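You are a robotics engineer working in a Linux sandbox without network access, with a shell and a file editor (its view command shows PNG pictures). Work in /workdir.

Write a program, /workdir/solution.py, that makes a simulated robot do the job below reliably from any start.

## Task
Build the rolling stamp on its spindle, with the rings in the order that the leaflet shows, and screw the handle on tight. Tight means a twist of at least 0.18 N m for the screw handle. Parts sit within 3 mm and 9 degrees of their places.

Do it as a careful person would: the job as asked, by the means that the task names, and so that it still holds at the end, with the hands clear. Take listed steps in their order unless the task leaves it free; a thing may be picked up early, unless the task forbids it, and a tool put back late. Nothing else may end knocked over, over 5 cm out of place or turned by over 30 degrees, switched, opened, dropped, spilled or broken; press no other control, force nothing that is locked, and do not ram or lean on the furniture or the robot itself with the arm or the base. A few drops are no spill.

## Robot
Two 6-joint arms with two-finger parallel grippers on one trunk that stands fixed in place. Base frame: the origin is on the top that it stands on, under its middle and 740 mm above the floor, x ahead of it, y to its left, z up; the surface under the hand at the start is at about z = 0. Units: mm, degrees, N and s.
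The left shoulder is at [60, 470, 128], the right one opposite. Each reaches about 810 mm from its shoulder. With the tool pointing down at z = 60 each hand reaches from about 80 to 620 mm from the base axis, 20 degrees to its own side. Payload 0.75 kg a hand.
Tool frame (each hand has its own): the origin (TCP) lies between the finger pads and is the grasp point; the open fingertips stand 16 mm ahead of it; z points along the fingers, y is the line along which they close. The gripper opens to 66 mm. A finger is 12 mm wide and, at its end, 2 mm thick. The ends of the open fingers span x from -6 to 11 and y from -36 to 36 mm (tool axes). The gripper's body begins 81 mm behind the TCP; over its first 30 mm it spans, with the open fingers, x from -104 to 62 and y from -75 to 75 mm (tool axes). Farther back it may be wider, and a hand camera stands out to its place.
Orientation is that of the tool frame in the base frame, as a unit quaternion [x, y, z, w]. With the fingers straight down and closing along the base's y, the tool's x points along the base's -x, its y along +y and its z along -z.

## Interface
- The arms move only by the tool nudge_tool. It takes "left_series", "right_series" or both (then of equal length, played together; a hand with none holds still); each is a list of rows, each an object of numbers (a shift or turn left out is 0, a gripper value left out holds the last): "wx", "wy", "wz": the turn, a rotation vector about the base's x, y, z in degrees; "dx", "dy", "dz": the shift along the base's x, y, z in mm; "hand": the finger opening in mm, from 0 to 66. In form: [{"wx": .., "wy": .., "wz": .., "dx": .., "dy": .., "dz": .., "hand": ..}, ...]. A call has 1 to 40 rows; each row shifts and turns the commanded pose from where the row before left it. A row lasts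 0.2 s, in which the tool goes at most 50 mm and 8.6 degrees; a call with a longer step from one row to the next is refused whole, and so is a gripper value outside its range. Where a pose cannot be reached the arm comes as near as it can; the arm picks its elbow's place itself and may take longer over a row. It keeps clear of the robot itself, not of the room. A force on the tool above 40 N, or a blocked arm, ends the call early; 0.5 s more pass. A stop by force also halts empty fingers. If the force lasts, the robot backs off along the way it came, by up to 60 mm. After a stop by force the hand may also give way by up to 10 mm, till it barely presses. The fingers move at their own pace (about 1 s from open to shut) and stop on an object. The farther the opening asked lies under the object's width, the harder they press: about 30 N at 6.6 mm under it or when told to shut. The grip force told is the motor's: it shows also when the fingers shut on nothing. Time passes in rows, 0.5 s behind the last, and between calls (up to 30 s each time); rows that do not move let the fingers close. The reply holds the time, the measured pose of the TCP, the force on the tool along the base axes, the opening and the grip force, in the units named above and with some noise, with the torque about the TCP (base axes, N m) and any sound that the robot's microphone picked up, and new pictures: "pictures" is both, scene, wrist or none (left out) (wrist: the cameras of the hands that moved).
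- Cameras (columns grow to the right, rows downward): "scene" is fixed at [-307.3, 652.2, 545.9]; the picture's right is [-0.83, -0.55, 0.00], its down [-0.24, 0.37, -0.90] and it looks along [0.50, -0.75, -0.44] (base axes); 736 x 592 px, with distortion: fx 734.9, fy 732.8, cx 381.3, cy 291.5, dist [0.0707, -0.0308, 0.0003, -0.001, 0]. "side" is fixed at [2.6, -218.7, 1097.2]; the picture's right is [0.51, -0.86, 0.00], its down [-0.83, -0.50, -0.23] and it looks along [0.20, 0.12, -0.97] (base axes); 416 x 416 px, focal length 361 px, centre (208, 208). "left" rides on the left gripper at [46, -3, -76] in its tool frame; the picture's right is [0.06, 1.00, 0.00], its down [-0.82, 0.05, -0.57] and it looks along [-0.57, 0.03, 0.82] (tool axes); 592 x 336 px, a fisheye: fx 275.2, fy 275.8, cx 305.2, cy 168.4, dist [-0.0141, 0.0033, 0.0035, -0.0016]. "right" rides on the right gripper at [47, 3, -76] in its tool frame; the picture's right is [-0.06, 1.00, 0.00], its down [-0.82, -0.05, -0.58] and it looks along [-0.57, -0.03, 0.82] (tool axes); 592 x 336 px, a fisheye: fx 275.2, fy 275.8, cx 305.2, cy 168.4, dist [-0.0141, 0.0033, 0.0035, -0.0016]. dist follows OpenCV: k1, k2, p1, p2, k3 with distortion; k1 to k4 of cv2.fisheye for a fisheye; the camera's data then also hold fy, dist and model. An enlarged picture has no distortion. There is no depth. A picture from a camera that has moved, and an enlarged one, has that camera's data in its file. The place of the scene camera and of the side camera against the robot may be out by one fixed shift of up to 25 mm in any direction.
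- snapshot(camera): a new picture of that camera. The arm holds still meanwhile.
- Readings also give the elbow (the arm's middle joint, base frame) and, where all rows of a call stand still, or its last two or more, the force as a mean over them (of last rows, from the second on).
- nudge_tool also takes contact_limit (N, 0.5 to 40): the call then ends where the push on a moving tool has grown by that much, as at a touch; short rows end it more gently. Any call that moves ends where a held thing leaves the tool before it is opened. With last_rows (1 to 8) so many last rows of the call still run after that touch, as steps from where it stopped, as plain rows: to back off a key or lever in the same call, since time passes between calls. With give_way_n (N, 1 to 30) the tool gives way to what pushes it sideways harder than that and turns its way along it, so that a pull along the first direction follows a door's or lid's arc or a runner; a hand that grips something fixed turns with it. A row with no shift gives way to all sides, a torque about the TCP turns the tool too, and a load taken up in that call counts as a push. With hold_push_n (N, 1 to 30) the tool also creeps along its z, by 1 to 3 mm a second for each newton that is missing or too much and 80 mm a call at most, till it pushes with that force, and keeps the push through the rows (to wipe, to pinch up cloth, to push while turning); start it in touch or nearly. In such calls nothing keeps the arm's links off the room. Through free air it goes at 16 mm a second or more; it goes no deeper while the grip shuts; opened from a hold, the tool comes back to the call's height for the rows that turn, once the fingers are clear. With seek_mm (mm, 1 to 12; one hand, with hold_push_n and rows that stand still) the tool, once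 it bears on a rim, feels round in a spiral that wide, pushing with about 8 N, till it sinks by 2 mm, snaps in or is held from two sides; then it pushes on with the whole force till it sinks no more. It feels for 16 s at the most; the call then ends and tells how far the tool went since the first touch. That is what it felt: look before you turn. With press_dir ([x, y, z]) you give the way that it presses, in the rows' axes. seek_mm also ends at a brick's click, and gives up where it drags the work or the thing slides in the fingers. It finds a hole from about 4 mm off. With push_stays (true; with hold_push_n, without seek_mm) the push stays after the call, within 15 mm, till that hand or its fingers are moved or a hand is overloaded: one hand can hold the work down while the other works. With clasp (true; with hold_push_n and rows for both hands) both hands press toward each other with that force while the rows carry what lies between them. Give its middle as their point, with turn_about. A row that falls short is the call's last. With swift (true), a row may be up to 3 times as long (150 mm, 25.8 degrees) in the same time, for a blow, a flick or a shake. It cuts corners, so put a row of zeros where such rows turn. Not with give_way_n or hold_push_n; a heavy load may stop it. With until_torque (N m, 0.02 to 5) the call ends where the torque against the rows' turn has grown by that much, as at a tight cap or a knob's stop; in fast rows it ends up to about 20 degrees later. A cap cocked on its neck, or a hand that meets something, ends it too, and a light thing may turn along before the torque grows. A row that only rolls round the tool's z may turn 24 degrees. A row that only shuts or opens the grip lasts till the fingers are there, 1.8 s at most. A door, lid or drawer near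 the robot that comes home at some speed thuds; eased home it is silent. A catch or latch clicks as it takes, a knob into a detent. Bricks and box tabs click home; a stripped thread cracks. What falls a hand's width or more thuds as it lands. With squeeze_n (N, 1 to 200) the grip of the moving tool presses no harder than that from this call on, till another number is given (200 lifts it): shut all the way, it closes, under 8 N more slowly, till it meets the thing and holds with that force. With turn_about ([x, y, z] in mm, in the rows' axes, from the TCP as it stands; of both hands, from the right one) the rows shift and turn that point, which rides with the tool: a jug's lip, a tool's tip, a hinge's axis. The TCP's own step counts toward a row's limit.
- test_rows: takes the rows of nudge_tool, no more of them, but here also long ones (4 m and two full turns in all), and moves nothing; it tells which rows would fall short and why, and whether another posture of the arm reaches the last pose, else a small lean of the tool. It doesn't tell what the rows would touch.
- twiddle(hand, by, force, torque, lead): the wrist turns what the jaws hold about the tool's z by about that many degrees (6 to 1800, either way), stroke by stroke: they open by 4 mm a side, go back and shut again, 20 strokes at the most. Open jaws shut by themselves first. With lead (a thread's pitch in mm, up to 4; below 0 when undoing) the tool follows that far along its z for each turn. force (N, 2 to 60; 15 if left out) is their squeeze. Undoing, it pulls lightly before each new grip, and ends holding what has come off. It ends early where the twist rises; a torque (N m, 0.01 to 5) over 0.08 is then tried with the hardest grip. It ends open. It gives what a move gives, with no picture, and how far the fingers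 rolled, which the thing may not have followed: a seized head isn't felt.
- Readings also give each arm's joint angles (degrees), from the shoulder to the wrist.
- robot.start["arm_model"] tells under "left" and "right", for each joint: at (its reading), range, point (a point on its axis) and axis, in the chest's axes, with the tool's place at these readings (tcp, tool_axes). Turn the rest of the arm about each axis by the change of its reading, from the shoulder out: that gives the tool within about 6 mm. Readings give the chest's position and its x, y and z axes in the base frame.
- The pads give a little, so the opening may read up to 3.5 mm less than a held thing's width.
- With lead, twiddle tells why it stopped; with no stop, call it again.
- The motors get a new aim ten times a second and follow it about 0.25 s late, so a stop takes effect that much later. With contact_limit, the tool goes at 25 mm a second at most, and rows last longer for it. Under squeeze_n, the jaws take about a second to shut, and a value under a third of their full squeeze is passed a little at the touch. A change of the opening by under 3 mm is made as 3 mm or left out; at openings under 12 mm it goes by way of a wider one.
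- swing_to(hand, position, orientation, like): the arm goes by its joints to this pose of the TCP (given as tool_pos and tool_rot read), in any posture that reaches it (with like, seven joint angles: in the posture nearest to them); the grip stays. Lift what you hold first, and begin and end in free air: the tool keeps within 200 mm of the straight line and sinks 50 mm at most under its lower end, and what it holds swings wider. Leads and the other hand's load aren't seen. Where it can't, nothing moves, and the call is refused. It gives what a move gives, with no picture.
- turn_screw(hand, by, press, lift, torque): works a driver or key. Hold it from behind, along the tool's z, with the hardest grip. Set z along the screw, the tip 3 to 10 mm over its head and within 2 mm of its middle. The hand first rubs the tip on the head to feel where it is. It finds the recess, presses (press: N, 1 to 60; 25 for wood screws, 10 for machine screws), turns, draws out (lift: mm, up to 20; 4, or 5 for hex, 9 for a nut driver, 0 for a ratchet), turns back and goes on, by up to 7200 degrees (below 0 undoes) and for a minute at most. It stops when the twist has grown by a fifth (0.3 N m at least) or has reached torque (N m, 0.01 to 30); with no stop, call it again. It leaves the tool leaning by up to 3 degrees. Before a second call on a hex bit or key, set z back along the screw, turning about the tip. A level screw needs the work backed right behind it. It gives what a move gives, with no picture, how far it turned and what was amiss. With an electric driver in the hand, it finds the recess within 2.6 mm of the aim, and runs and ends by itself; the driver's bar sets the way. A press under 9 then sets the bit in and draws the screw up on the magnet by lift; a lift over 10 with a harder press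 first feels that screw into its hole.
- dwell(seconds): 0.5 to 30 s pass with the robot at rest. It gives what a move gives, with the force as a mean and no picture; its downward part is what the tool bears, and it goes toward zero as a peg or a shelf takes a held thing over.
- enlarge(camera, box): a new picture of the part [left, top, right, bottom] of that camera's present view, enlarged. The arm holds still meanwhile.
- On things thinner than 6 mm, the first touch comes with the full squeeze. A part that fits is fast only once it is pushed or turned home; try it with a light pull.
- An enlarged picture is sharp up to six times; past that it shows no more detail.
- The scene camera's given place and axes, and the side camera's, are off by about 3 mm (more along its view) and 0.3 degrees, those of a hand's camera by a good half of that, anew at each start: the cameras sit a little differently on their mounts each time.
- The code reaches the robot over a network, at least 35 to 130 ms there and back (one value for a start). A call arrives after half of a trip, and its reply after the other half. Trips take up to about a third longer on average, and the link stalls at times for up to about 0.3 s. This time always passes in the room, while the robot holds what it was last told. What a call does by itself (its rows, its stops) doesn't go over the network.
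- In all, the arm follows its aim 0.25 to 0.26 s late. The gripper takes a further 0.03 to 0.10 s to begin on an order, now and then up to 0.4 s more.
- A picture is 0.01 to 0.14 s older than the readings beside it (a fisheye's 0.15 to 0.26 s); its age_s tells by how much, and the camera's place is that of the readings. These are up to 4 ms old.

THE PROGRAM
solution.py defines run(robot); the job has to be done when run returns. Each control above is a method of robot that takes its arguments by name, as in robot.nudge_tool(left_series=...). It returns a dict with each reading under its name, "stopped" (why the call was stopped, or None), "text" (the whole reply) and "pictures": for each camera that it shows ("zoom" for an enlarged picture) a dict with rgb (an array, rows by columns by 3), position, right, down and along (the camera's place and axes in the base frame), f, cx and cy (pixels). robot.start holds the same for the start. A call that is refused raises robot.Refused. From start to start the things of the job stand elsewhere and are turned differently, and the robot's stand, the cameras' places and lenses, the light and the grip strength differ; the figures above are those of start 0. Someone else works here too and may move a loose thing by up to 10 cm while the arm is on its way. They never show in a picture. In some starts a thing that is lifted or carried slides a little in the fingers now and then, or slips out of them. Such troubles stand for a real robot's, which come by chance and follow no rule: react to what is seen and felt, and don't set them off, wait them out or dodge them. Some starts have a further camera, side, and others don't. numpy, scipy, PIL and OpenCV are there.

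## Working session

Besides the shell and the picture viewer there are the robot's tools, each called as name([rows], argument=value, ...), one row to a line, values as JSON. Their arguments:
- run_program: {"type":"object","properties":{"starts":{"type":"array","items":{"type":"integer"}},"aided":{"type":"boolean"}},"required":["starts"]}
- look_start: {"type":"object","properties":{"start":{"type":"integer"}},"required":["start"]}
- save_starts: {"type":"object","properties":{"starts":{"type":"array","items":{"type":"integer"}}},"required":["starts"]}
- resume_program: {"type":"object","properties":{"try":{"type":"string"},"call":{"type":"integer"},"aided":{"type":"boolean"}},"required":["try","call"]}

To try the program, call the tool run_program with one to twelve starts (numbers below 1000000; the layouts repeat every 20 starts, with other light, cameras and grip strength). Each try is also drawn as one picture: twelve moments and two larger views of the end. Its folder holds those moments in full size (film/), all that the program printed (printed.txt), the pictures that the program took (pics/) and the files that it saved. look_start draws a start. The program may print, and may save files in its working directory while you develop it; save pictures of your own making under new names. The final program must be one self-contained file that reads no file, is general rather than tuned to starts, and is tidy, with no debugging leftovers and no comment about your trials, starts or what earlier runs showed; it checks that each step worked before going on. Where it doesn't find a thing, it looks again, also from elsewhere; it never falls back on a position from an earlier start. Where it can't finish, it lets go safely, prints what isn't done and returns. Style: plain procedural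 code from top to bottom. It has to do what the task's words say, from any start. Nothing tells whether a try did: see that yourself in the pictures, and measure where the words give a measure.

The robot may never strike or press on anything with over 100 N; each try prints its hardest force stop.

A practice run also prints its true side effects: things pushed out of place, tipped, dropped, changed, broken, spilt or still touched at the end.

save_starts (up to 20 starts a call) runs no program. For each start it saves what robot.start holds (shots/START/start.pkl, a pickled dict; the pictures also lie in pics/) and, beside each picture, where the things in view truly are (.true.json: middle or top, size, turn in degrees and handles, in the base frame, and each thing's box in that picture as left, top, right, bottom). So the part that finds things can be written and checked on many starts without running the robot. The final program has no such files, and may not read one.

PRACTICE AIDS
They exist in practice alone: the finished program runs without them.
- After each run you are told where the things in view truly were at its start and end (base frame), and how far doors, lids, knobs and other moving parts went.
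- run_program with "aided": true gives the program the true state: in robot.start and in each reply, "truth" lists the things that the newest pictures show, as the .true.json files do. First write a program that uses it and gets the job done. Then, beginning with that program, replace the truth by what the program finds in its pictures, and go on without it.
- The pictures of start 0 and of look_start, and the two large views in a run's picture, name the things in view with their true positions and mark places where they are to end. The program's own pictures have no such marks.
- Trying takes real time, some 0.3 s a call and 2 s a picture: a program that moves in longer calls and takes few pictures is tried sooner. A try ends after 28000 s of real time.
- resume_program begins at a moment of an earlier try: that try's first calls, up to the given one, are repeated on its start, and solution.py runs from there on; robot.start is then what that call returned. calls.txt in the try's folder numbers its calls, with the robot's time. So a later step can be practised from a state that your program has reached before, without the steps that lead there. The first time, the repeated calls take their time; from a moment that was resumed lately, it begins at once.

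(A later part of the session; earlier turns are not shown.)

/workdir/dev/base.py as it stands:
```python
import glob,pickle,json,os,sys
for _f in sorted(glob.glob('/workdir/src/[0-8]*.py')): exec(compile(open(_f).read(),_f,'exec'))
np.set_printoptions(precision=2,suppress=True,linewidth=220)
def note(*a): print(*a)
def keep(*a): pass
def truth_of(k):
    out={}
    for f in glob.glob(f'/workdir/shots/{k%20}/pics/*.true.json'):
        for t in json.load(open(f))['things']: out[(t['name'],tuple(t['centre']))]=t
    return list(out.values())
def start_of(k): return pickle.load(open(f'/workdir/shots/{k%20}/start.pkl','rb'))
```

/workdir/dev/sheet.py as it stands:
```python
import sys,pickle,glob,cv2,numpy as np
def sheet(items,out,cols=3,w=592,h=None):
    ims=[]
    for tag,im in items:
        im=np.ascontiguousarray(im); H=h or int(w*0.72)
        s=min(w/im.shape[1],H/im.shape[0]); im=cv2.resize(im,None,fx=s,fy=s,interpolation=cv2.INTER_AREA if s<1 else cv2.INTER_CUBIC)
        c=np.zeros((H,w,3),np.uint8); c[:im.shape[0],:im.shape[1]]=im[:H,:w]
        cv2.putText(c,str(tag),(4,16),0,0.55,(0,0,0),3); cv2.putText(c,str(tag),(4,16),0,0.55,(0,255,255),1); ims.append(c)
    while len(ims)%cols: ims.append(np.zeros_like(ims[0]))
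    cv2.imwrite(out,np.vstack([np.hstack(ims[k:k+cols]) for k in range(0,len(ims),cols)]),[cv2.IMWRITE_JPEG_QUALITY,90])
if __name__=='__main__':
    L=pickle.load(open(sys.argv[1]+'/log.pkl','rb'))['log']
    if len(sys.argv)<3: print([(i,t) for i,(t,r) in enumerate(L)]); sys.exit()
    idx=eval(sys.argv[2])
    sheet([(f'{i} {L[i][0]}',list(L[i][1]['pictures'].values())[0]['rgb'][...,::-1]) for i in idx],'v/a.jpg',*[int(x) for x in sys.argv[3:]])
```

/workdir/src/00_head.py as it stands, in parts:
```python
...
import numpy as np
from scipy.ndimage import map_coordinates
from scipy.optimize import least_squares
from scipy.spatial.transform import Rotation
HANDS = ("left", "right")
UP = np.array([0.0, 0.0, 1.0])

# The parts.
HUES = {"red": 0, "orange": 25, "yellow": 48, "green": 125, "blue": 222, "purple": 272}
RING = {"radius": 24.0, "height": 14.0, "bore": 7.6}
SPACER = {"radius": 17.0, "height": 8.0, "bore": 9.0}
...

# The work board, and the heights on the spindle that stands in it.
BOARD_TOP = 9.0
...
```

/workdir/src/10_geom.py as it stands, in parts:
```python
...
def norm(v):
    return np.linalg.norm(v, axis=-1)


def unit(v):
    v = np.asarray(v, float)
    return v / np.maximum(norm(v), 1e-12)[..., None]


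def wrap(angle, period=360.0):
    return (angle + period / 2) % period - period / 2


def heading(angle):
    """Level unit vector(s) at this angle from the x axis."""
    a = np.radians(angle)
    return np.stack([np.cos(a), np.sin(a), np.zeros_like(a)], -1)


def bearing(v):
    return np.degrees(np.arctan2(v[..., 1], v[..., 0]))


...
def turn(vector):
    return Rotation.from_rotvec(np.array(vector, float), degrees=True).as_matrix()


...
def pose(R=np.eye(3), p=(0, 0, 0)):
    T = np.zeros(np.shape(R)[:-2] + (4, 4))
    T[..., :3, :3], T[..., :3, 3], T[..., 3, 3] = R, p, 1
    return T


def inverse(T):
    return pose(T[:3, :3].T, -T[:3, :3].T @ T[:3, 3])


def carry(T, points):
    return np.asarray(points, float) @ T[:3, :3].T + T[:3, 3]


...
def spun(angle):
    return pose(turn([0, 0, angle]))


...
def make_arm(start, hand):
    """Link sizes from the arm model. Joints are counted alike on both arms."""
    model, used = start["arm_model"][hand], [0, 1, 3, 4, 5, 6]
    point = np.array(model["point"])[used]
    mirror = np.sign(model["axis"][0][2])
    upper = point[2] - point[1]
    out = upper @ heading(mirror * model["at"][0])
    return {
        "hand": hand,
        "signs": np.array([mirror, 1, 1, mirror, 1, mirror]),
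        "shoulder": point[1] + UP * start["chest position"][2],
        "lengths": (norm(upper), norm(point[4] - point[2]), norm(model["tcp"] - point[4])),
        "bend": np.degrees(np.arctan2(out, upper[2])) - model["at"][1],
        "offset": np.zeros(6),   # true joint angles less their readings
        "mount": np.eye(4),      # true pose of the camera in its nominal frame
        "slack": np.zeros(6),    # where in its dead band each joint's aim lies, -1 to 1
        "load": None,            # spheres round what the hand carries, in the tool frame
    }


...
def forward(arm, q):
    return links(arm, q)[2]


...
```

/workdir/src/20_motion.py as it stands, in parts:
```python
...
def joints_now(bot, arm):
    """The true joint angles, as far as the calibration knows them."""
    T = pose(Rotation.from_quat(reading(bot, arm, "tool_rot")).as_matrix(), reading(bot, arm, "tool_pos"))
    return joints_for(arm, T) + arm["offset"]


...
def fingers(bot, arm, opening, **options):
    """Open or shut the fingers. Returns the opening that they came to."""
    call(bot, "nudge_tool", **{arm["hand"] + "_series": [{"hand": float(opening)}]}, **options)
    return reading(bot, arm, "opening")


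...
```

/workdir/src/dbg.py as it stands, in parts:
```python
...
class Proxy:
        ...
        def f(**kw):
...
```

View /workdir/v/a.jpg

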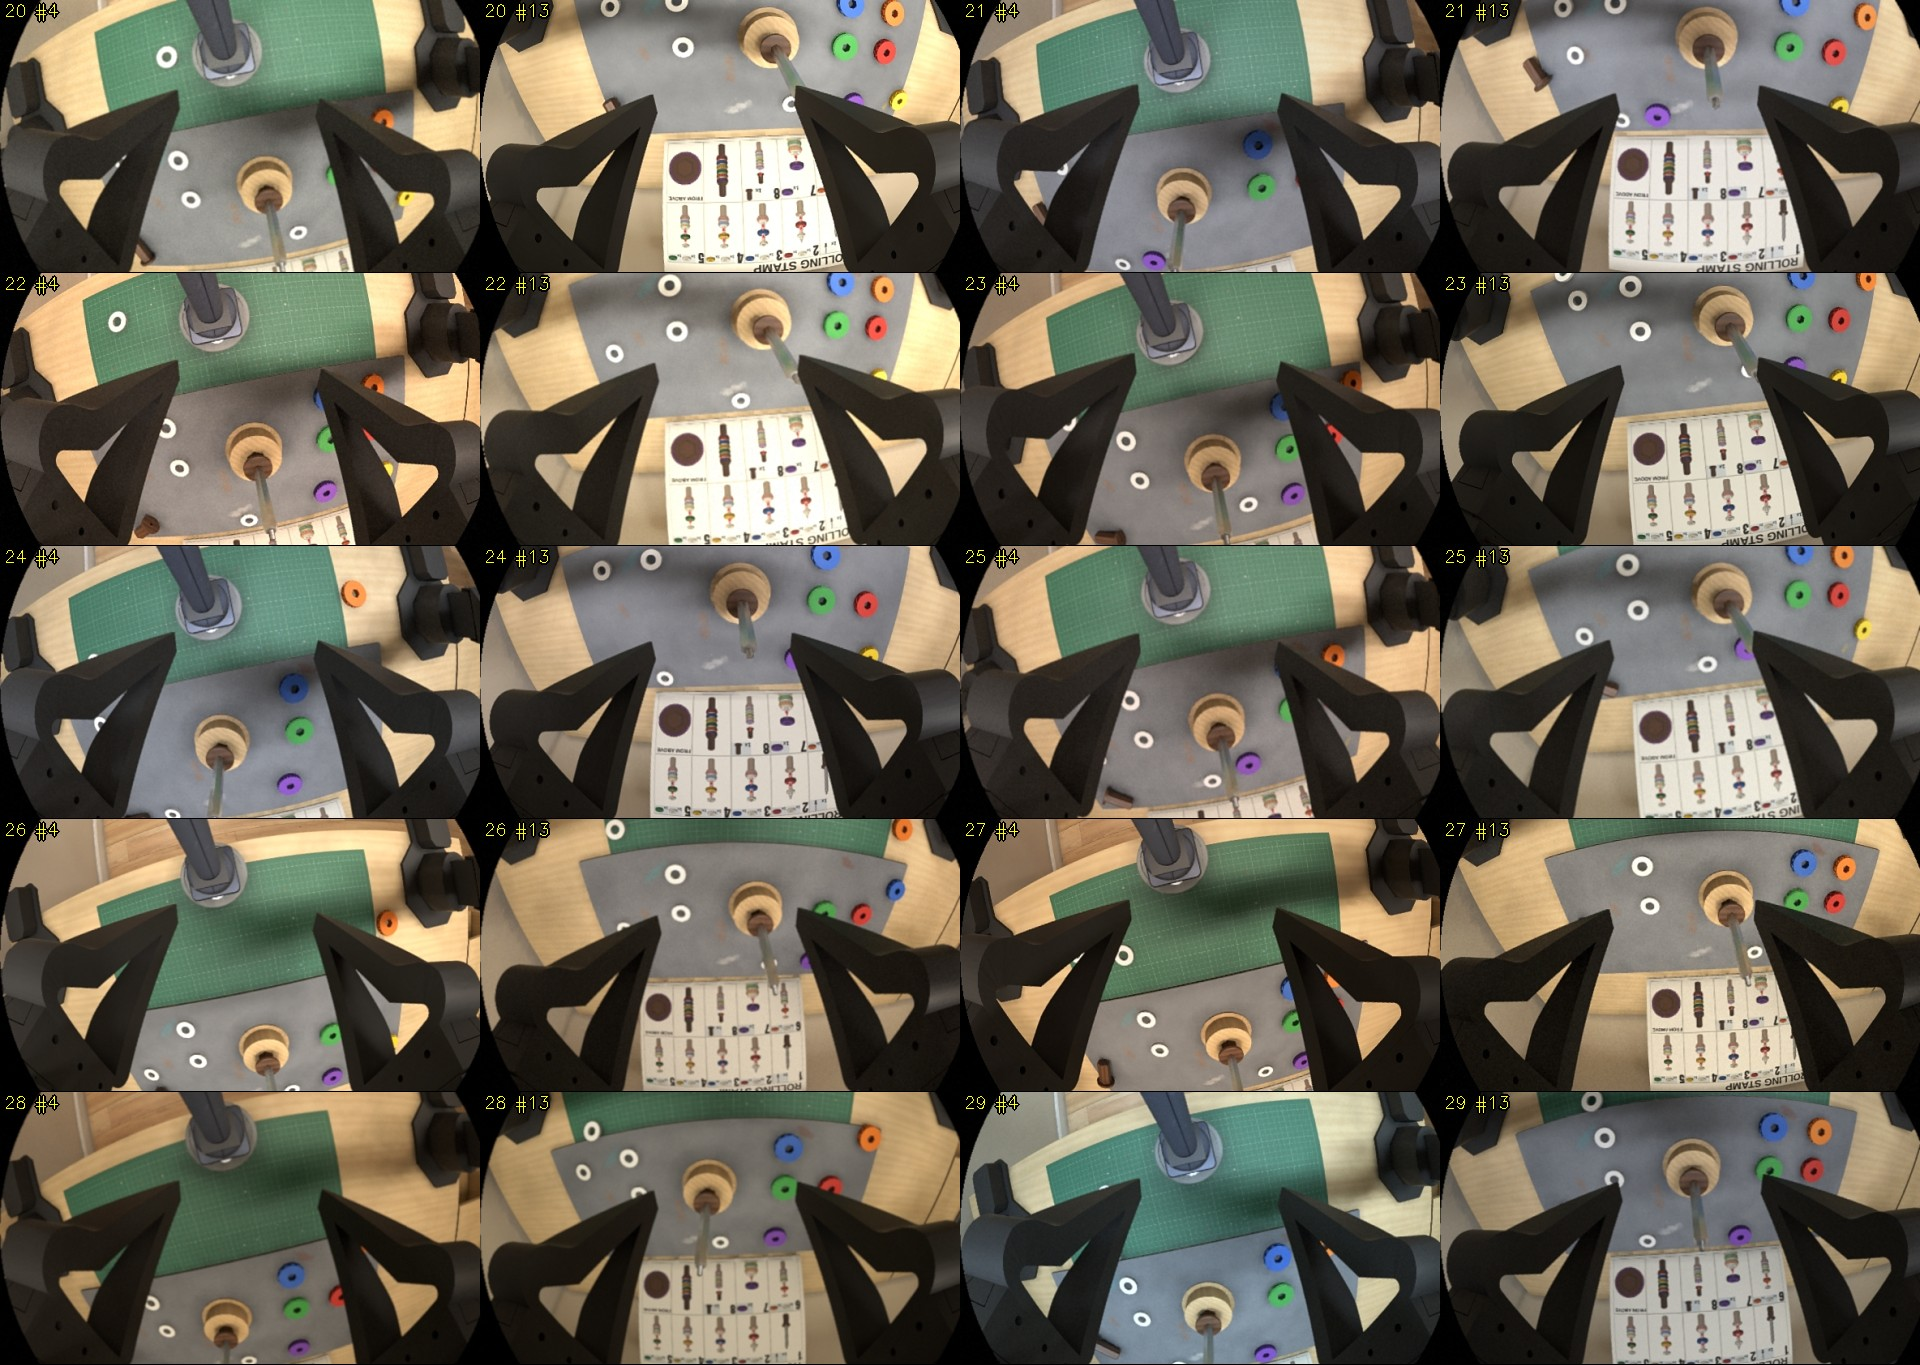

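```bash
cd /workdir; python3 dev/sheet.py runs/006_start0; cat dev/e2.py | head -70
```

```text
[(0, 'pre'), (1, 'prez'), (2, 'at'), (3, 'shut'), (4, 'held'), (5, 'over'), (6, 'overz'), (7, 'r'), (8, 's'), (9, 'deep'), (10, 'r'), (11, 's'), (12, 'open'), (13, 'after'), (14, 'pre'), (15, 'prez'), (16, 'at'), (17, 'shut'), (18, 'held'), (19, 'over'), (20, 'overz'), (21, 'r'), (22, 's'), (23, 'deep'), (24, 'r'), (25, 's'), (26, 'open'), (27, 'after'), (28, 'pre'), (29, 'prez'), (30, 'at'), (31, 'shut'), (32, 'held'), (33, 'over'), (34, 'overz'), (35, 'r'), (36, 's'), (37, 'deep'), (38, 'r'), (39, 's'), (40, 'open'), (41, 'after')]
def run(robot):
    init(robot); h='left'; a=S[h]; a['off']=np.array([0.81,-0.11,0.57,-1.35,-1.59,0.85])
    tr=robot.start['truth']
    def find(n,near=None):
        c=[t for t in tr if t['name'].startswith(n)]
        return min(c,key=lambda t:np.linalg.norm(np.array(t['centre'][:2])-near)) if near else c[0]
    sp=np.array([225,20,215.]); az=-69.9
    go('right',frame(aim(20,60),[130,-150,230]))
    top=79
    for name,near,th in (('red',None,14),('white',[358,71],8),('blue',None,14)):
        t=find(name,near); c=np.array(t['centre'],float)
        dy=((t['yaw']+90)+30)%60-30 if th==14 else 15
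        R=aim(az+dy,30)
        hold=np.array([4,0,11. if th==8 else 8.])
        G=frame(R,c-R@hold)
        go(h,up(now(h),[0,0,max(0,250-now(h)[2,3])])); go(h,frame(R,[G[0,3],G[1,3],250]),hand=66)
        go(h,up(G,35),rest=1); settle(h,up(G,35),1.0); snap('pre',h); zoom('prez',h,[180,0,430,200])
        go(h,G,mm=10,rest=1); settle(h,G); state('at',h); snap('at',h)
        grip(h,0); state('shut',h); snap('shut',h)
        go(h,up(G,240),rest=1); state('lift',h); zoom('held',h,[190,20,420,230])
        R=aim(az,30); P=frame(R,sp+[0,0,th/2+6]-R@hold)
        back=-np.array([np.cos(np.radians(az)),np.sin(np.radians(az)),0])
        go(h,up(P,-back*0+back*45+[0,0,0]),rest=1) if False else None
        go(h,up(P,15),rest=1); go(h,P,rest=1); settle(h,P); snap('over',h); zoom('overz',h,[190,0,420,230]); snap('r','right'); snap('s','scene')
        depth=min(95,215-top-th/2-2)
        for d in (10,20,30,45,70,depth+th/2+6):
            go(h,up(P,-d),mm=5,rest=1,contact_limit=25); state(f'down{d}',h)
        snap('deep',h); snap('r','right'); snap('s','scene')
        grip(h,66 if th==14 else 48); state('open',h); snap('open',h)
        go(h,up(now(h),back*50+[0,0,40]),rest=1); snap('after',h)
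        log([ (x['name'],x['centre'],x['yaw'],x['tilt']) for x in robot.snapshot(camera='scene')['truth'] if np.hypot(x['centre'][0]-225,x['centre'][1]-20)<30])
        top+=th
    save()
```

```bash
cd /workdir; python3 dev/sheet.py runs/006_start0 "[1,15,29,4,18,32,6,20,34,13,27,41]" 3 560 480
```

```text
(no output)
```

View /workdir/v/a.jpg

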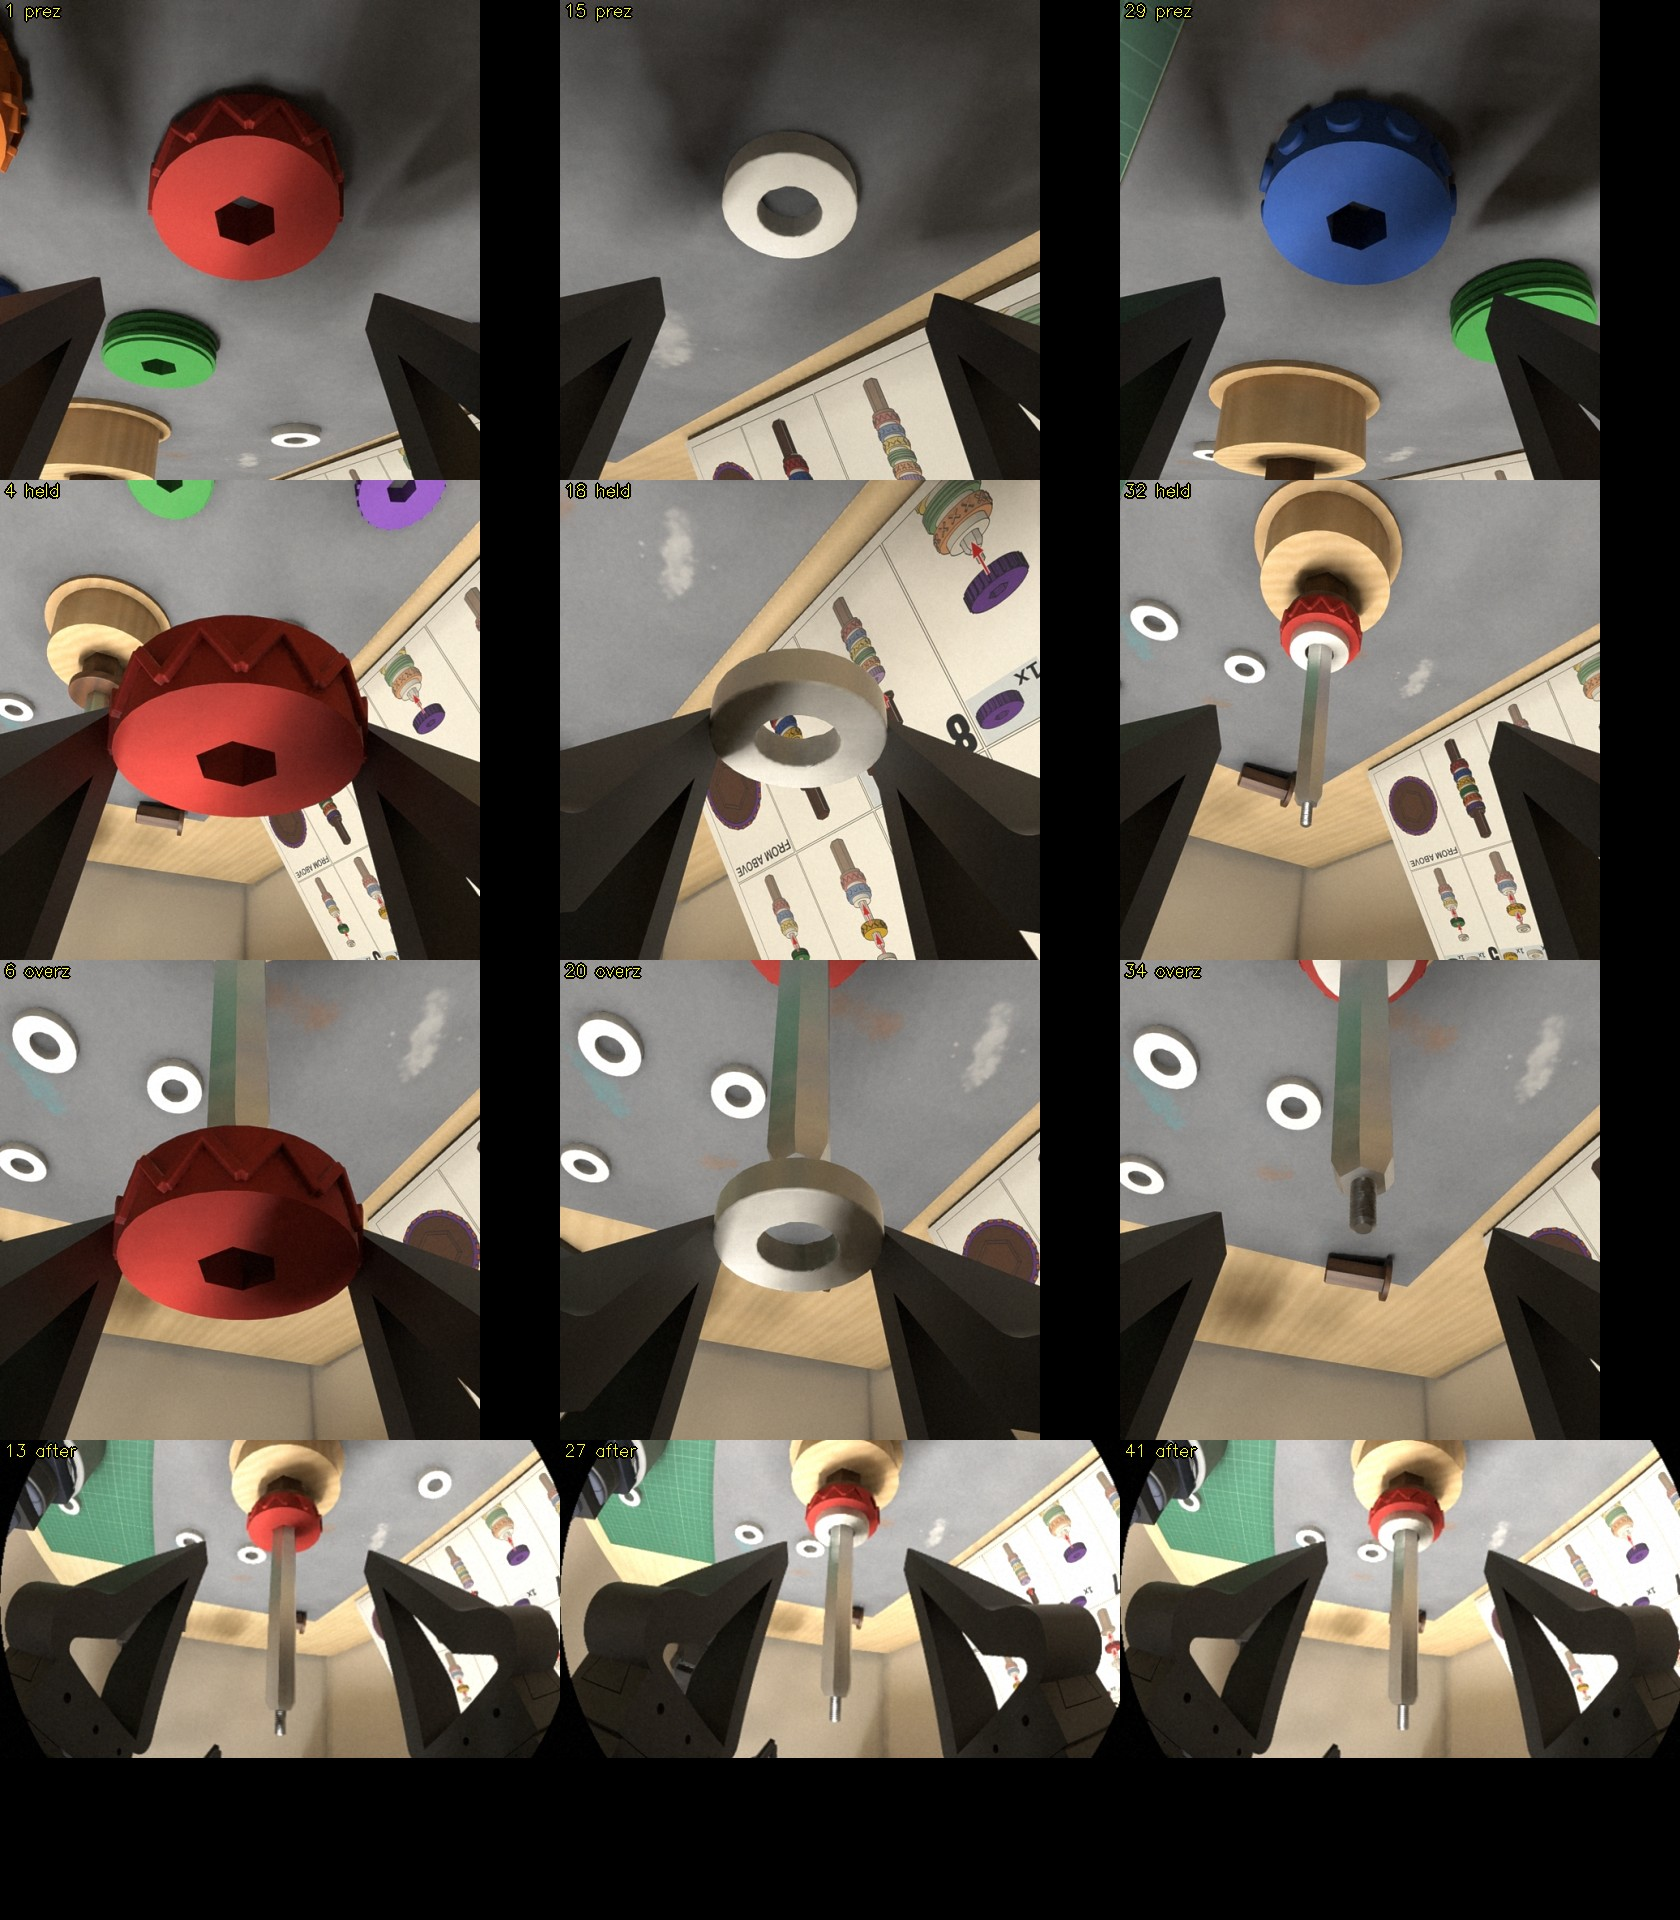

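```bash
cd /workdir; cat > src/30_vision.py <<'EOF'
# ---------------------------------------------------------------- pictures

def photo(bot, arm, box=None):
    """A picture from the hand's camera, or an enlarged part of its view."""
    if box is None:
        picture = dict(bot["robot"].snapshot(camera=arm["hand"])["pictures"][arm["hand"]])
    else:
        picture = dict(bot["robot"].enlarge(camera=arm["hand"], box=box)["pictures"]["zoom"])
    u, _, vt = np.linalg.svd(np.c_[picture["right"], picture["down"], picture["along"]])
    joints = joints_now(bot, arm) - arm["offset"]
    picture.update(arm=arm, joints=joints, rgb=np.asarray(picture["rgb"], np.float32),
                   on_tool=inverse(forward(arm, joints)) @ pose(u @ vt, picture["position"]))
    picture["free"] = arm.get("free") if box is None else None
    return picture


def camera(picture):
    arm = picture["arm"]
    return forward(arm, picture["joints"] + arm["offset"]) @ arm["mount"] @ picture["on_tool"]


def pixels(picture, points, eye=None):
    """Where these points of the base frame lie in the picture."""
    X = carry(inverse(camera(picture) if eye is None else eye), points)
    if picture.get("model") == "fisheye":
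        r = np.maximum(norm(X[..., :2]), 1e-9)
        angle = np.arctan2(r, X[..., 2])
        scale = angle * np.polyval([*picture["dist"][::-1], 1], angle ** 2) / r
    else:
        scale = 1 / np.maximum(X[..., 2], 1e-3)
    return X[..., :2] * scale[..., None] * [picture["f"], picture.get("fy", picture["f"])] + [picture["cx"], picture["cy"]]


def sample(image, uv):
    """The image's values at these pixels."""
    flat = np.asarray(uv, np.float32).reshape(np.shape(uv)[0], -1, 2)
    values = cv2.remap(image, flat, None, cv2.INTER_LINEAR, borderMode=cv2.BORDER_REPLICATE)
    return values.reshape(np.shape(uv)[:-1] + image.shape[2:])


def in_view(picture, uv):
    """Which pixels lie in the picture and not on the open fingers."""
    height, width = picture["rgb"].shape[:2]
    inside = (uv[..., 0] > 1) & (uv[..., 0] < width - 2) & (uv[..., 1] > 1) & (uv[..., 1] < height - 2)
    return inside if picture["free"] is None else inside & (sample(picture["free"], uv) > 0.99)


def grid(centre, half, step):
    """Points of a level plane round centre; rows go along x and columns along y."""
    x, y = np.meshgrid(np.arange(-half[0], half[0], step), np.arange(-half[1], half[1], step), indexing="ij")
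    return np.stack([x, y, 0 * x], -1) + centre


def from_above(picture, points):
    """The colours that the picture shows at these points, and where it shows any."""
    uv = pixels(picture, points)
    steep = unit(camera(picture)[:3, 3] - points)[..., 2] > 0.3
    return sample(picture["rgb"], uv), in_view(picture, uv) & steep


def hue_of(rgb):
    """Hue in degrees, saturation from 0 to 1 and value from 0 to 255."""
    rgb = np.asarray(rgb, np.float32)
    return np.moveaxis(cv2.cvtColor(rgb.reshape(1, -1, 3), cv2.COLOR_RGB2HSV).reshape(rgb.shape), -1, 0)


# ---------------------------------------------------------------- outlines

def girth(points, sides):
    """Distance from the z axis; for a hexagon with corners along x, counted across the flats."""
    if not sides:
        return norm(points[..., :2])
    return np.abs(points @ heading(np.array([30.0, 90.0, 150.0])).T).max(-1)


def rim(z, radius, sides, count=60):
    """Points on a level circle or hexagon, and its direction at each."""
    angle = (np.arange(count) + 0.5) * 360 / count
    if not sides:
        return heading(angle) * radius + UP * z, heading(angle + 90)
    angle = angle[np.abs(wrap(angle, 60)) > 5]
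    return heading(angle) * (radius / girth(heading(angle), 6))[:, None] + UP * z, heading(angle // 60 * 60 + 120)


def outline(shape, eye):
    """Points on the edges of a shape that show from eye, and the edges' directions."""
    if "lines" in shape:
        steps = np.linspace(0.15, 0.85, 12)[:, None]
        edges = [(a + (b - a) * steps, np.tile(unit(b - a), (12, 1))) for a, b in shape["lines"]]
        return [np.concatenate(column) for column in zip(*edges)]
    edges = [rim(*ring) for ring in shape["rims"]]
    for low, high, radius, sides in shape.get("walls", ()):
        heights = np.linspace(low, high, int((high - low) / 2.5) + 3)[1:-1, None] * UP
        spread = np.degrees(np.arccos(min(1, radius / norm(eye[:2]))))
        angles = np.arange(0, 360, 60) if sides else bearing(eye) + np.array([-spread, spread])
        reach = radius / np.cos(np.radians(30)) if sides else radius
        edges += [(heading(float(a)) * reach + heights, np.tile(UP, (len(heights), 1))) for a in angles]
    points, directions = [np.concatenate(column) for column in zip(*edges)]
    probes = points[:, None] + unit(eye - points)[:, None] * np.geomspace(0.6, 200, 36)[:, None]
    hidden = np.zeros(probes.shape[:2], bool)
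    for low, high, radius, sides in shape["solid"]:
        hidden |= (probes[..., 2] > low + 0.05) & (probes[..., 2] < high - 0.05) & (girth(probes, sides) < radius - 0.1)
    if "bore" in shape:
        hidden &= girth(probes, shape["bore"][1]) > shape["bore"][0] + 0.1
    return points[~hidden.any(1)], directions[~hidden.any(1)]


def moved(T, change):
    """T shifted by change[:3] and turned about its own origin by change[3:], in base axes."""
    return pose(turn(change[3:]) @ T[:3, :3], T[:3, 3] + change[:3])


def edges_near(picture, shape, T, reach):
    """Looks for an edge within reach mm of each outline point of the shape at T.

    Gives each edge's offset in pixels, its strength, the pixels a mm there, and how the offset
    follows the six ways in which the shape can move.
    """
    eye = camera(picture)
    points, directions = outline(shape, carry(inverse(T), eye[:3, 3]))
    X = carry(T, points)
    uv = pixels(picture, X, eye)
    seen = in_view(picture, uv) if len(uv) else np.zeros(0, bool)
    if not seen.any():
        return np.zeros(0), np.zeros(0), np.zeros(0), np.zeros((0, 6))
    X, uv, directions = X[seen], uv[seen], directions[seen] @ T[:3, :3].T
    along = unit(pixels(picture, X + 0.1 * directions, eye) - uv)
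    across = along[:, ::-1] * [1, -1]
    scale = picture["f"] / norm(X - eye[:3, 3])
    span = max(reach * np.median(scale), 1.5)
    offsets = np.arange(-np.ceil(2 * span) - 2, np.ceil(2 * span) + 2.1) / 2
    line = uv[:, None] + offsets[:, None] * across[:, None]
    colours = sum(sample(picture["rgb"], line + k * along[:, None]) for k in (-1, 0, 1)) / 3
    slope = norm(colours[:, 4:] - colours[:, :-4]) / 2
    offsets = offsets[2:-2]
    left, middle, right = slope[:, :-2], slope[:, 1:-1], slope[:, 2:]
    merit = np.sqrt(middle) * ((middle >= left) & (middle > right)) * np.exp(-(offsets[1:-1] / span) ** 2)
    rows, best = np.arange(len(uv)), merit.argmax(1)
    left, middle, right = left[rows, best], middle[rows, best], right[rows, best]
    found = offsets[best + 1] + np.clip(0.25 * (right - left) / (2 * middle - left - right + 1e-6), -0.3, 0.3)
    strength = np.where(merit[rows, best] > 0, middle, 0) * in_view(picture, uv + found[:, None] * across)
    pull = np.stack([((pixels(picture, X + 0.1 * e, eye) - uv) * across).sum(1) / 0.1 for e in np.eye(3)], 1)
    return found, strength, scale, np.c_[pull, np.radians(np.cross(X - T[:3, 3], pull))]


def fit_outline(pictures, shape, T, leeway, reaches):
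    """Fit the shape's edges to the pictures, from the pose T and with that leeway in moved().

    Returns the pose, and the share of the outline that lies on edges.
    """
    change = np.zeros(6)
    for reach in reaches:
        found = [edges_near(picture, shape, moved(T, change), reach) for picture in pictures]
        offset, strength, scale, pull = [np.concatenate(column) for column in zip(*found)]
        if len(offset) < 15:
            return T, 0.0
        step, width = np.zeros(6), np.maximum(0.35 * reach * scale, 0.6)
        for _ in range(5):
            miss = offset - pull @ step
            weight = np.minimum(strength / 12, 1) / (1 + (miss / width) ** 2) ** 2 / (2 * width) ** 2
            stiffness = np.diag(1 / np.square(leeway))
            step = np.linalg.solve((pull.T * weight) @ pull + stiffness, (pull.T * weight) @ offset - stiffness @ change)
        change += step
    on_edge = (np.abs(offset - pull @ step) < np.maximum(0.3 * scale, 0.8)) & (strength > 4)
    return moved(T, change), on_edge.mean()


def best_spin(pictures, shape, T, spins):
    """T spun about its own axis to where its outline lies best on edges."""
    def merit(spin):
        found = [edges_near(picture, shape, T @ spun(spin), 0.8) for picture in pictures]
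        return sum((np.minimum(strength, 20) * np.exp(-(offset / np.maximum(0.4 * scale, 0.7)) ** 2)).sum()
                   for offset, strength, scale, _ in found)
    return T @ spun(max(spins, key=merit))


# ---------------------------------------------------------------- rings and spacers

def band_mean(image, inner, outer, step):
    """The mean of the image over a round band, about each of its points."""
    r = norm(np.stack(np.meshgrid(*[np.arange(-int(outer / step) - 1, int(outer / step) + 2) * step] * 2), -1))
    kernel = ((r >= inner) & (r <= outer)).astype(np.float32)
    return cv2.filter2D(image, -1, kernel / kernel.sum())


def discs_in(picture, centre, half, step=1.6):
    """The rings and spacers that the picture shows within half (x, y) of centre."""
    plane = grid(centre, np.add(half, 32), step)
    rgb, shown = from_above(picture, plane)
    eye, found = camera(picture)[:3, 3], []
    for shape in (RING, SPACER):
        bore, radius = shape["bore"][0], shape["radius"]
        band = (bore + 2.5, radius - 3, step)
        face = band_mean(rgb, *band)
        spread = np.sqrt(np.maximum(band_mean((rgb * rgb).sum(-1), *band) - (face * face).sum(-1), 0))
        contrast = np.minimum(norm(face - band_mean(rgb, 0, bore - 2.5, step)),
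                              norm(face - band_mean(rgb, radius + 2, radius + 7, step)))
        hue, saturation, value = hue_of(face)
        likely = saturation > 0.3 if shape is RING else (saturation < 0.3) & (value > 90)
        score = contrast / (spread + 12) * likely * (band_mean(shown.astype(np.float32), *band) > 0.9)
        peaks = np.argwhere((score == cv2.dilate(score, np.ones((15, 15)))) & (score > 0.7))
        for i, j in sorted(peaks, key=lambda p: -score[tuple(p)])[:14]:
            start = pose(p=plane[i, j] - UP * shape["height"] / 2)
            part = measure_disc([picture], shape, start, 0.06 * norm(eye - plane[i, j]))
            part.update(colour=face[i, j], score=score[i, j])
            if part["match"] > 0.55:
                found.append(part)
    return found


def measure_disc(pictures, shape, T, leeway, lean=6.0):
    """Fit a ring or spacer near the pose T, with the turn of a ring's hexagon."""
    loose = [leeway] * 3 + [lean, lean, 10.0]
    T, match = fit_outline(pictures, {**shape, "rims": shape["rims"][:1] + [(shape["height"] / 2, shape["bore"][0] * 1.03, 0)]},
                           T, loose, (5, 3.5, 2.5))
    if shape is RING:
        T = best_spin(pictures, shape, T, range(0, 60, 10))
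    T, match = fit_outline(pictures, shape, T, loose, (2, 1.3, 0.8, 0.8))
    return {"shape": shape, "pose": T, "match": match}


EOF
python3 - <<'EOF'
s=open('/workdir/src/00_head.py').read()
a=s.index('RING = {'); b=s.index('# The work board')
s=s[:a]+'''RING = {"radius": 24.0, "height": 14.0, "bore": (7.3, 6), "solid": [(-7, 7, 24, 0)],
        "rims": [(7, 24, 0), (7, 7.3, 6)]}
SPACER = {"radius": 17.0, "height": 8.0, "bore": (8.5, 0), "solid": [(-4, 4, 17, 0)],
          "rims": [(4, 17, 0), (4, 8.5, 0), (-4, 17, 0), (-4, 8.5, 0)]}
HANDLE = {"radius": 22.0, "height": 66.0, "flange": 6.0, "flats": 13.0}

'''+s[b:]
s=s.replace("from scipy.ndimage import map_coordinates\n","")
s=s.replace("# The parts.\n","# The parts, about their middles. A rim is (z, radius, sides), a solid or wall (from z, to z,\n# radius, sides); a round one has 0 sides, and a hexagon's radius goes to its flats.\n")
open('/workdir/src/00_head.py','w').write(s)
s=open('/workdir/src/10_geom.py').read()
s=s.replace("# true pose of the camera in its nominal frame","# how the camera sits off its nominal place, in the tool frame")
open('/workdir/src/10_geom.py','w').write(s)
EOF
cat >> dev/base.py <<'EOF'
def load(run):
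    R=pickle.load(open(run+'/rec.pkl','rb')); fs=[f for f in sorted(glob.glob(run+'/pics/*.png'),key=lambda f:int(os.path.basename(f).split('_')[0])) if not os.path.basename(f).startswith('000_')]
    it=iter(fs)
    for name,kw,r in R['rec']:
        for c in r['pictures']: r['pictures'][c]['file']=next(it)
    return R
class One:
    def __init__(s,r): s.r=r
    def snapshot(s,**k):
        return {'pictures':{c:{**p,'rgb':cv2.imread(p['file'])[...,::-1]} for c,p in s.r['pictures'].items()}}
    enlarge=snapshot
def pictures_of(R,arms,only=None):
    """all recorded pictures as photo() would give them"""
    out=[]; last=R['start']
    for i,(name,kw,r) in enumerate(R['rec']):
        if 'clock' in r: last=r
        elif r['pictures'] and kw['camera'] in HANDS and (only is None or only(i)):
            p=photo({'robot':One(r),'reply':last},arms[HANDS.index(kw['camera'])],kw.get('box')); p['i']=i; p['reply']=last; p['truth']=r.get('truth'); out.append(p)
    return out
def draw(p,items,scale=2,crop=None):
    im=cv2.resize(p['rgb'].astype(np.uint8)[...,::-1],None,fx=scale,fy=scale,interpolation=cv2.INTER_CUBIC); C=camera(p); allp=[]
    for shape,T,txt in items:
        P,D=outline(shape,carry(inverse(T),C[:3,3]))
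        if not len(P): continue
        uv=(pixels(p,carry(T,P))+0.5)*scale-0.5; allp.append(uv)
        for u in uv:
            if abs(u).max()<5000: cv2.circle(im,(int(u[0]*16),int(u[1]*16)),14,(255,255,0),-1,cv2.LINE_AA,4)
        if txt: cv2.putText(im,txt,(int(uv[:,0].min()),int(uv[:,1].max())+12),0,0.45,(255,0,255),1,cv2.LINE_AA)
    if crop and allp:
        a=np.concatenate(allp); lo=np.maximum(a.min(0)-crop,0).astype(int); hi=(a.max(0)+crop).astype(int); c=im[lo[1]:hi[1],lo[0]:hi[0]]
        if c.size: im=c
    return im
sys.path.insert(0,'/workdir/dev')
from sheet import sheet
EOF
cat > dev/t1.py <<'EOF'
exec(open('/workdir/dev/base.py').read())
import time
k=int(sys.argv[1]); R=load(f'runs/011_start{k}'); arms=[make_arm(R['start'],h) for h in HANDS]
P=pictures_of(R,arms); items=[]
for p in P[:10] if len(sys.argv)<3 else P[10:]:
    t=time.time(); F=discs_in(p,np.array([220,0,18.]),(320,430)); print(len(F),round(time.time()-t,2))
    items.append(('',draw(p,[(f['shape'],f['pose'],'%.1f %.2f %d'%(f['score'],f['match'],f['pose'][2,3])) for f in F],1.1)))
sheet(items,'v/a.jpg',3,650,370)
EOF
python3 dev/t1.py 22
```

```text
5 0.54
11 0.59
9 0.61
9 0.62
9 0.62
10 0.61
5 0.52
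5 0.44
9 0.64
11 0.66
```

View /workdir/v/a.jpg

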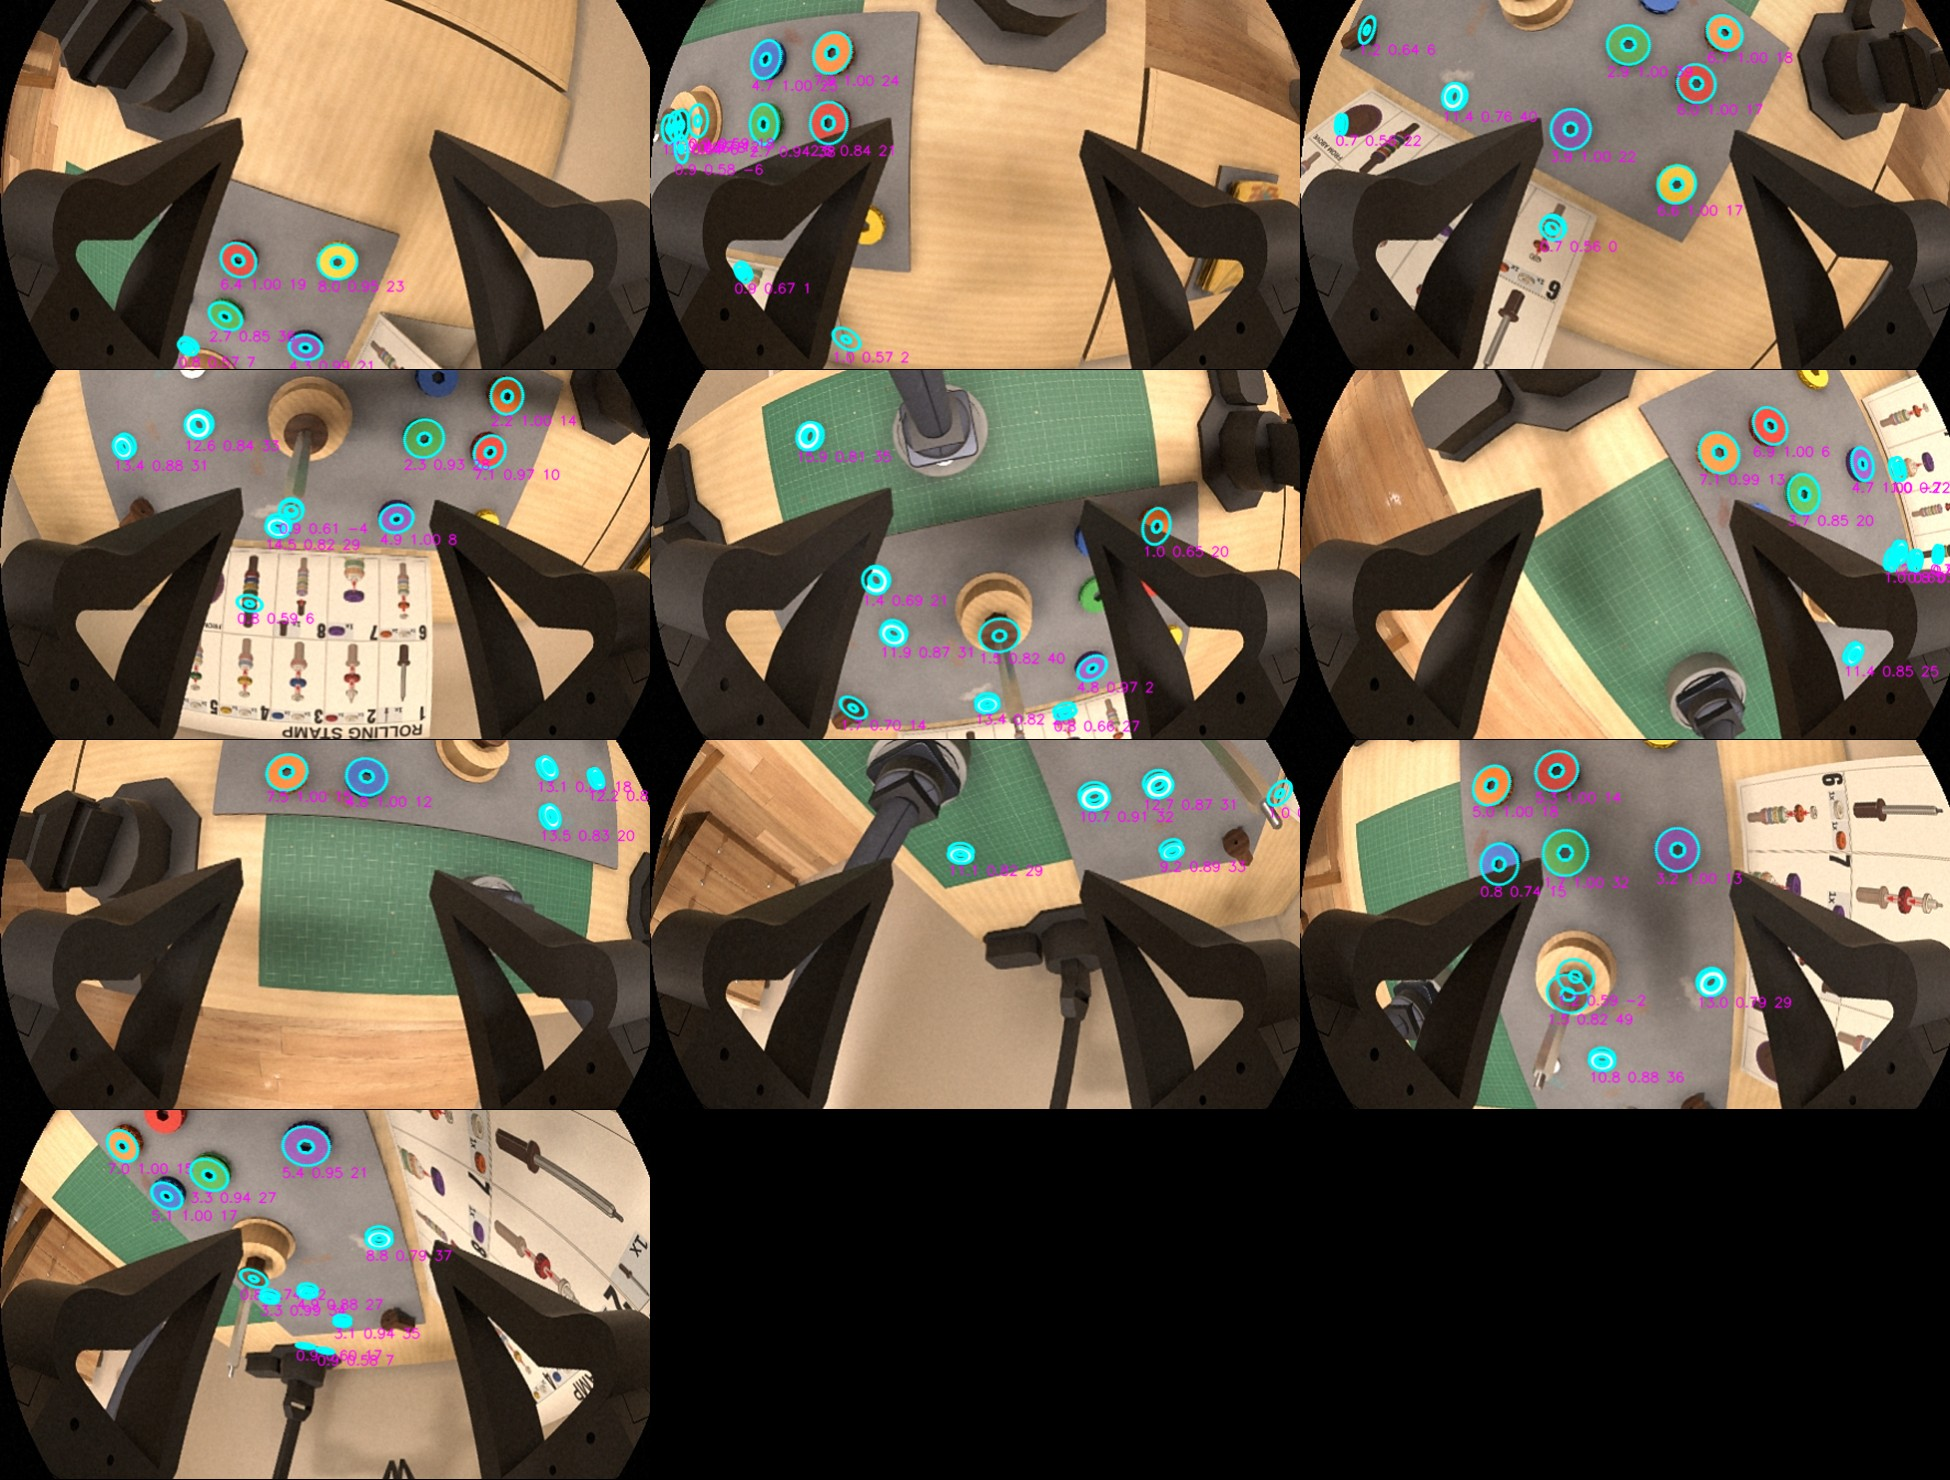

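```bash
cd /workdir; cat > dev/t2.py <<'EOF'
exec(open('/workdir/dev/base.py').read())
items=[]
for k in (20,21,26):
    R=load(f'runs/011_start{k}'); arms=[make_arm(R['start'],h) for h in HANDS]
    P=pictures_of(R,arms)
    for ps in (P[:10],P[10:]):
        M=np.sort([p['rgb'] for p in ps],0)[-3:].mean(0); print(ps[0]['on_tool'][:3].ravel().round(3),ps[0]['f'],ps[0]['cx'],ps[0]['cy'],[p['reply'][p['arm']['hand']+'_opening'] for p in ps[:4]])
        im=(255*(M/255)**0.6).astype(np.uint8)[...,::-1]
        items.append((k,im)); items.append((k,im[85:175,170:440]))
sheet(items[:8],'v/a.jpg',2,945,400)
EOF
python3 dev/t2.py
```

```text
[  0.06  -0.82  -0.57  46.28   1.     0.05   0.03  -2.56   0.    -0.58   0.82 -76.25] 275.2 305.2 168.4 [66.0, 66.0, 66.0, 66.0]
[ -0.06  -0.82  -0.57  46.22   1.    -0.05  -0.03   2.46  -0.    -0.57   0.82 -74.81] 275.2 305.2 168.4 [66.0, 66.0, 66.0, 66.0]
[  0.06  -0.82  -0.57  46.27   1.     0.05   0.03  -2.55   0.    -0.57   0.82 -75.81] 275.2 305.2 168.4 [66.0, 66.0, 66.0, 66.0]
[ -0.06  -0.82  -0.57  45.77   1.    -0.05  -0.03   2.46  -0.    -0.57   0.82 -75.54] 275.2 305.2 168.4 [66.0, 66.0, 66.0, 66.0]
[  0.06  -0.82  -0.57  46.61   1.     0.05   0.03  -2.55   0.    -0.57   0.82 -75.91] 275.2 305.2 168.4 [66.0, 66.0, 66.0, 66.0]
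[ -0.06  -0.82  -0.57  46.22   1.    -0.05  -0.03   2.39  -0.    -0.57   0.82 -75.3 ] 275.2 305.2 168.4 [66.0, 66.0, 66.0, 66.0]
```

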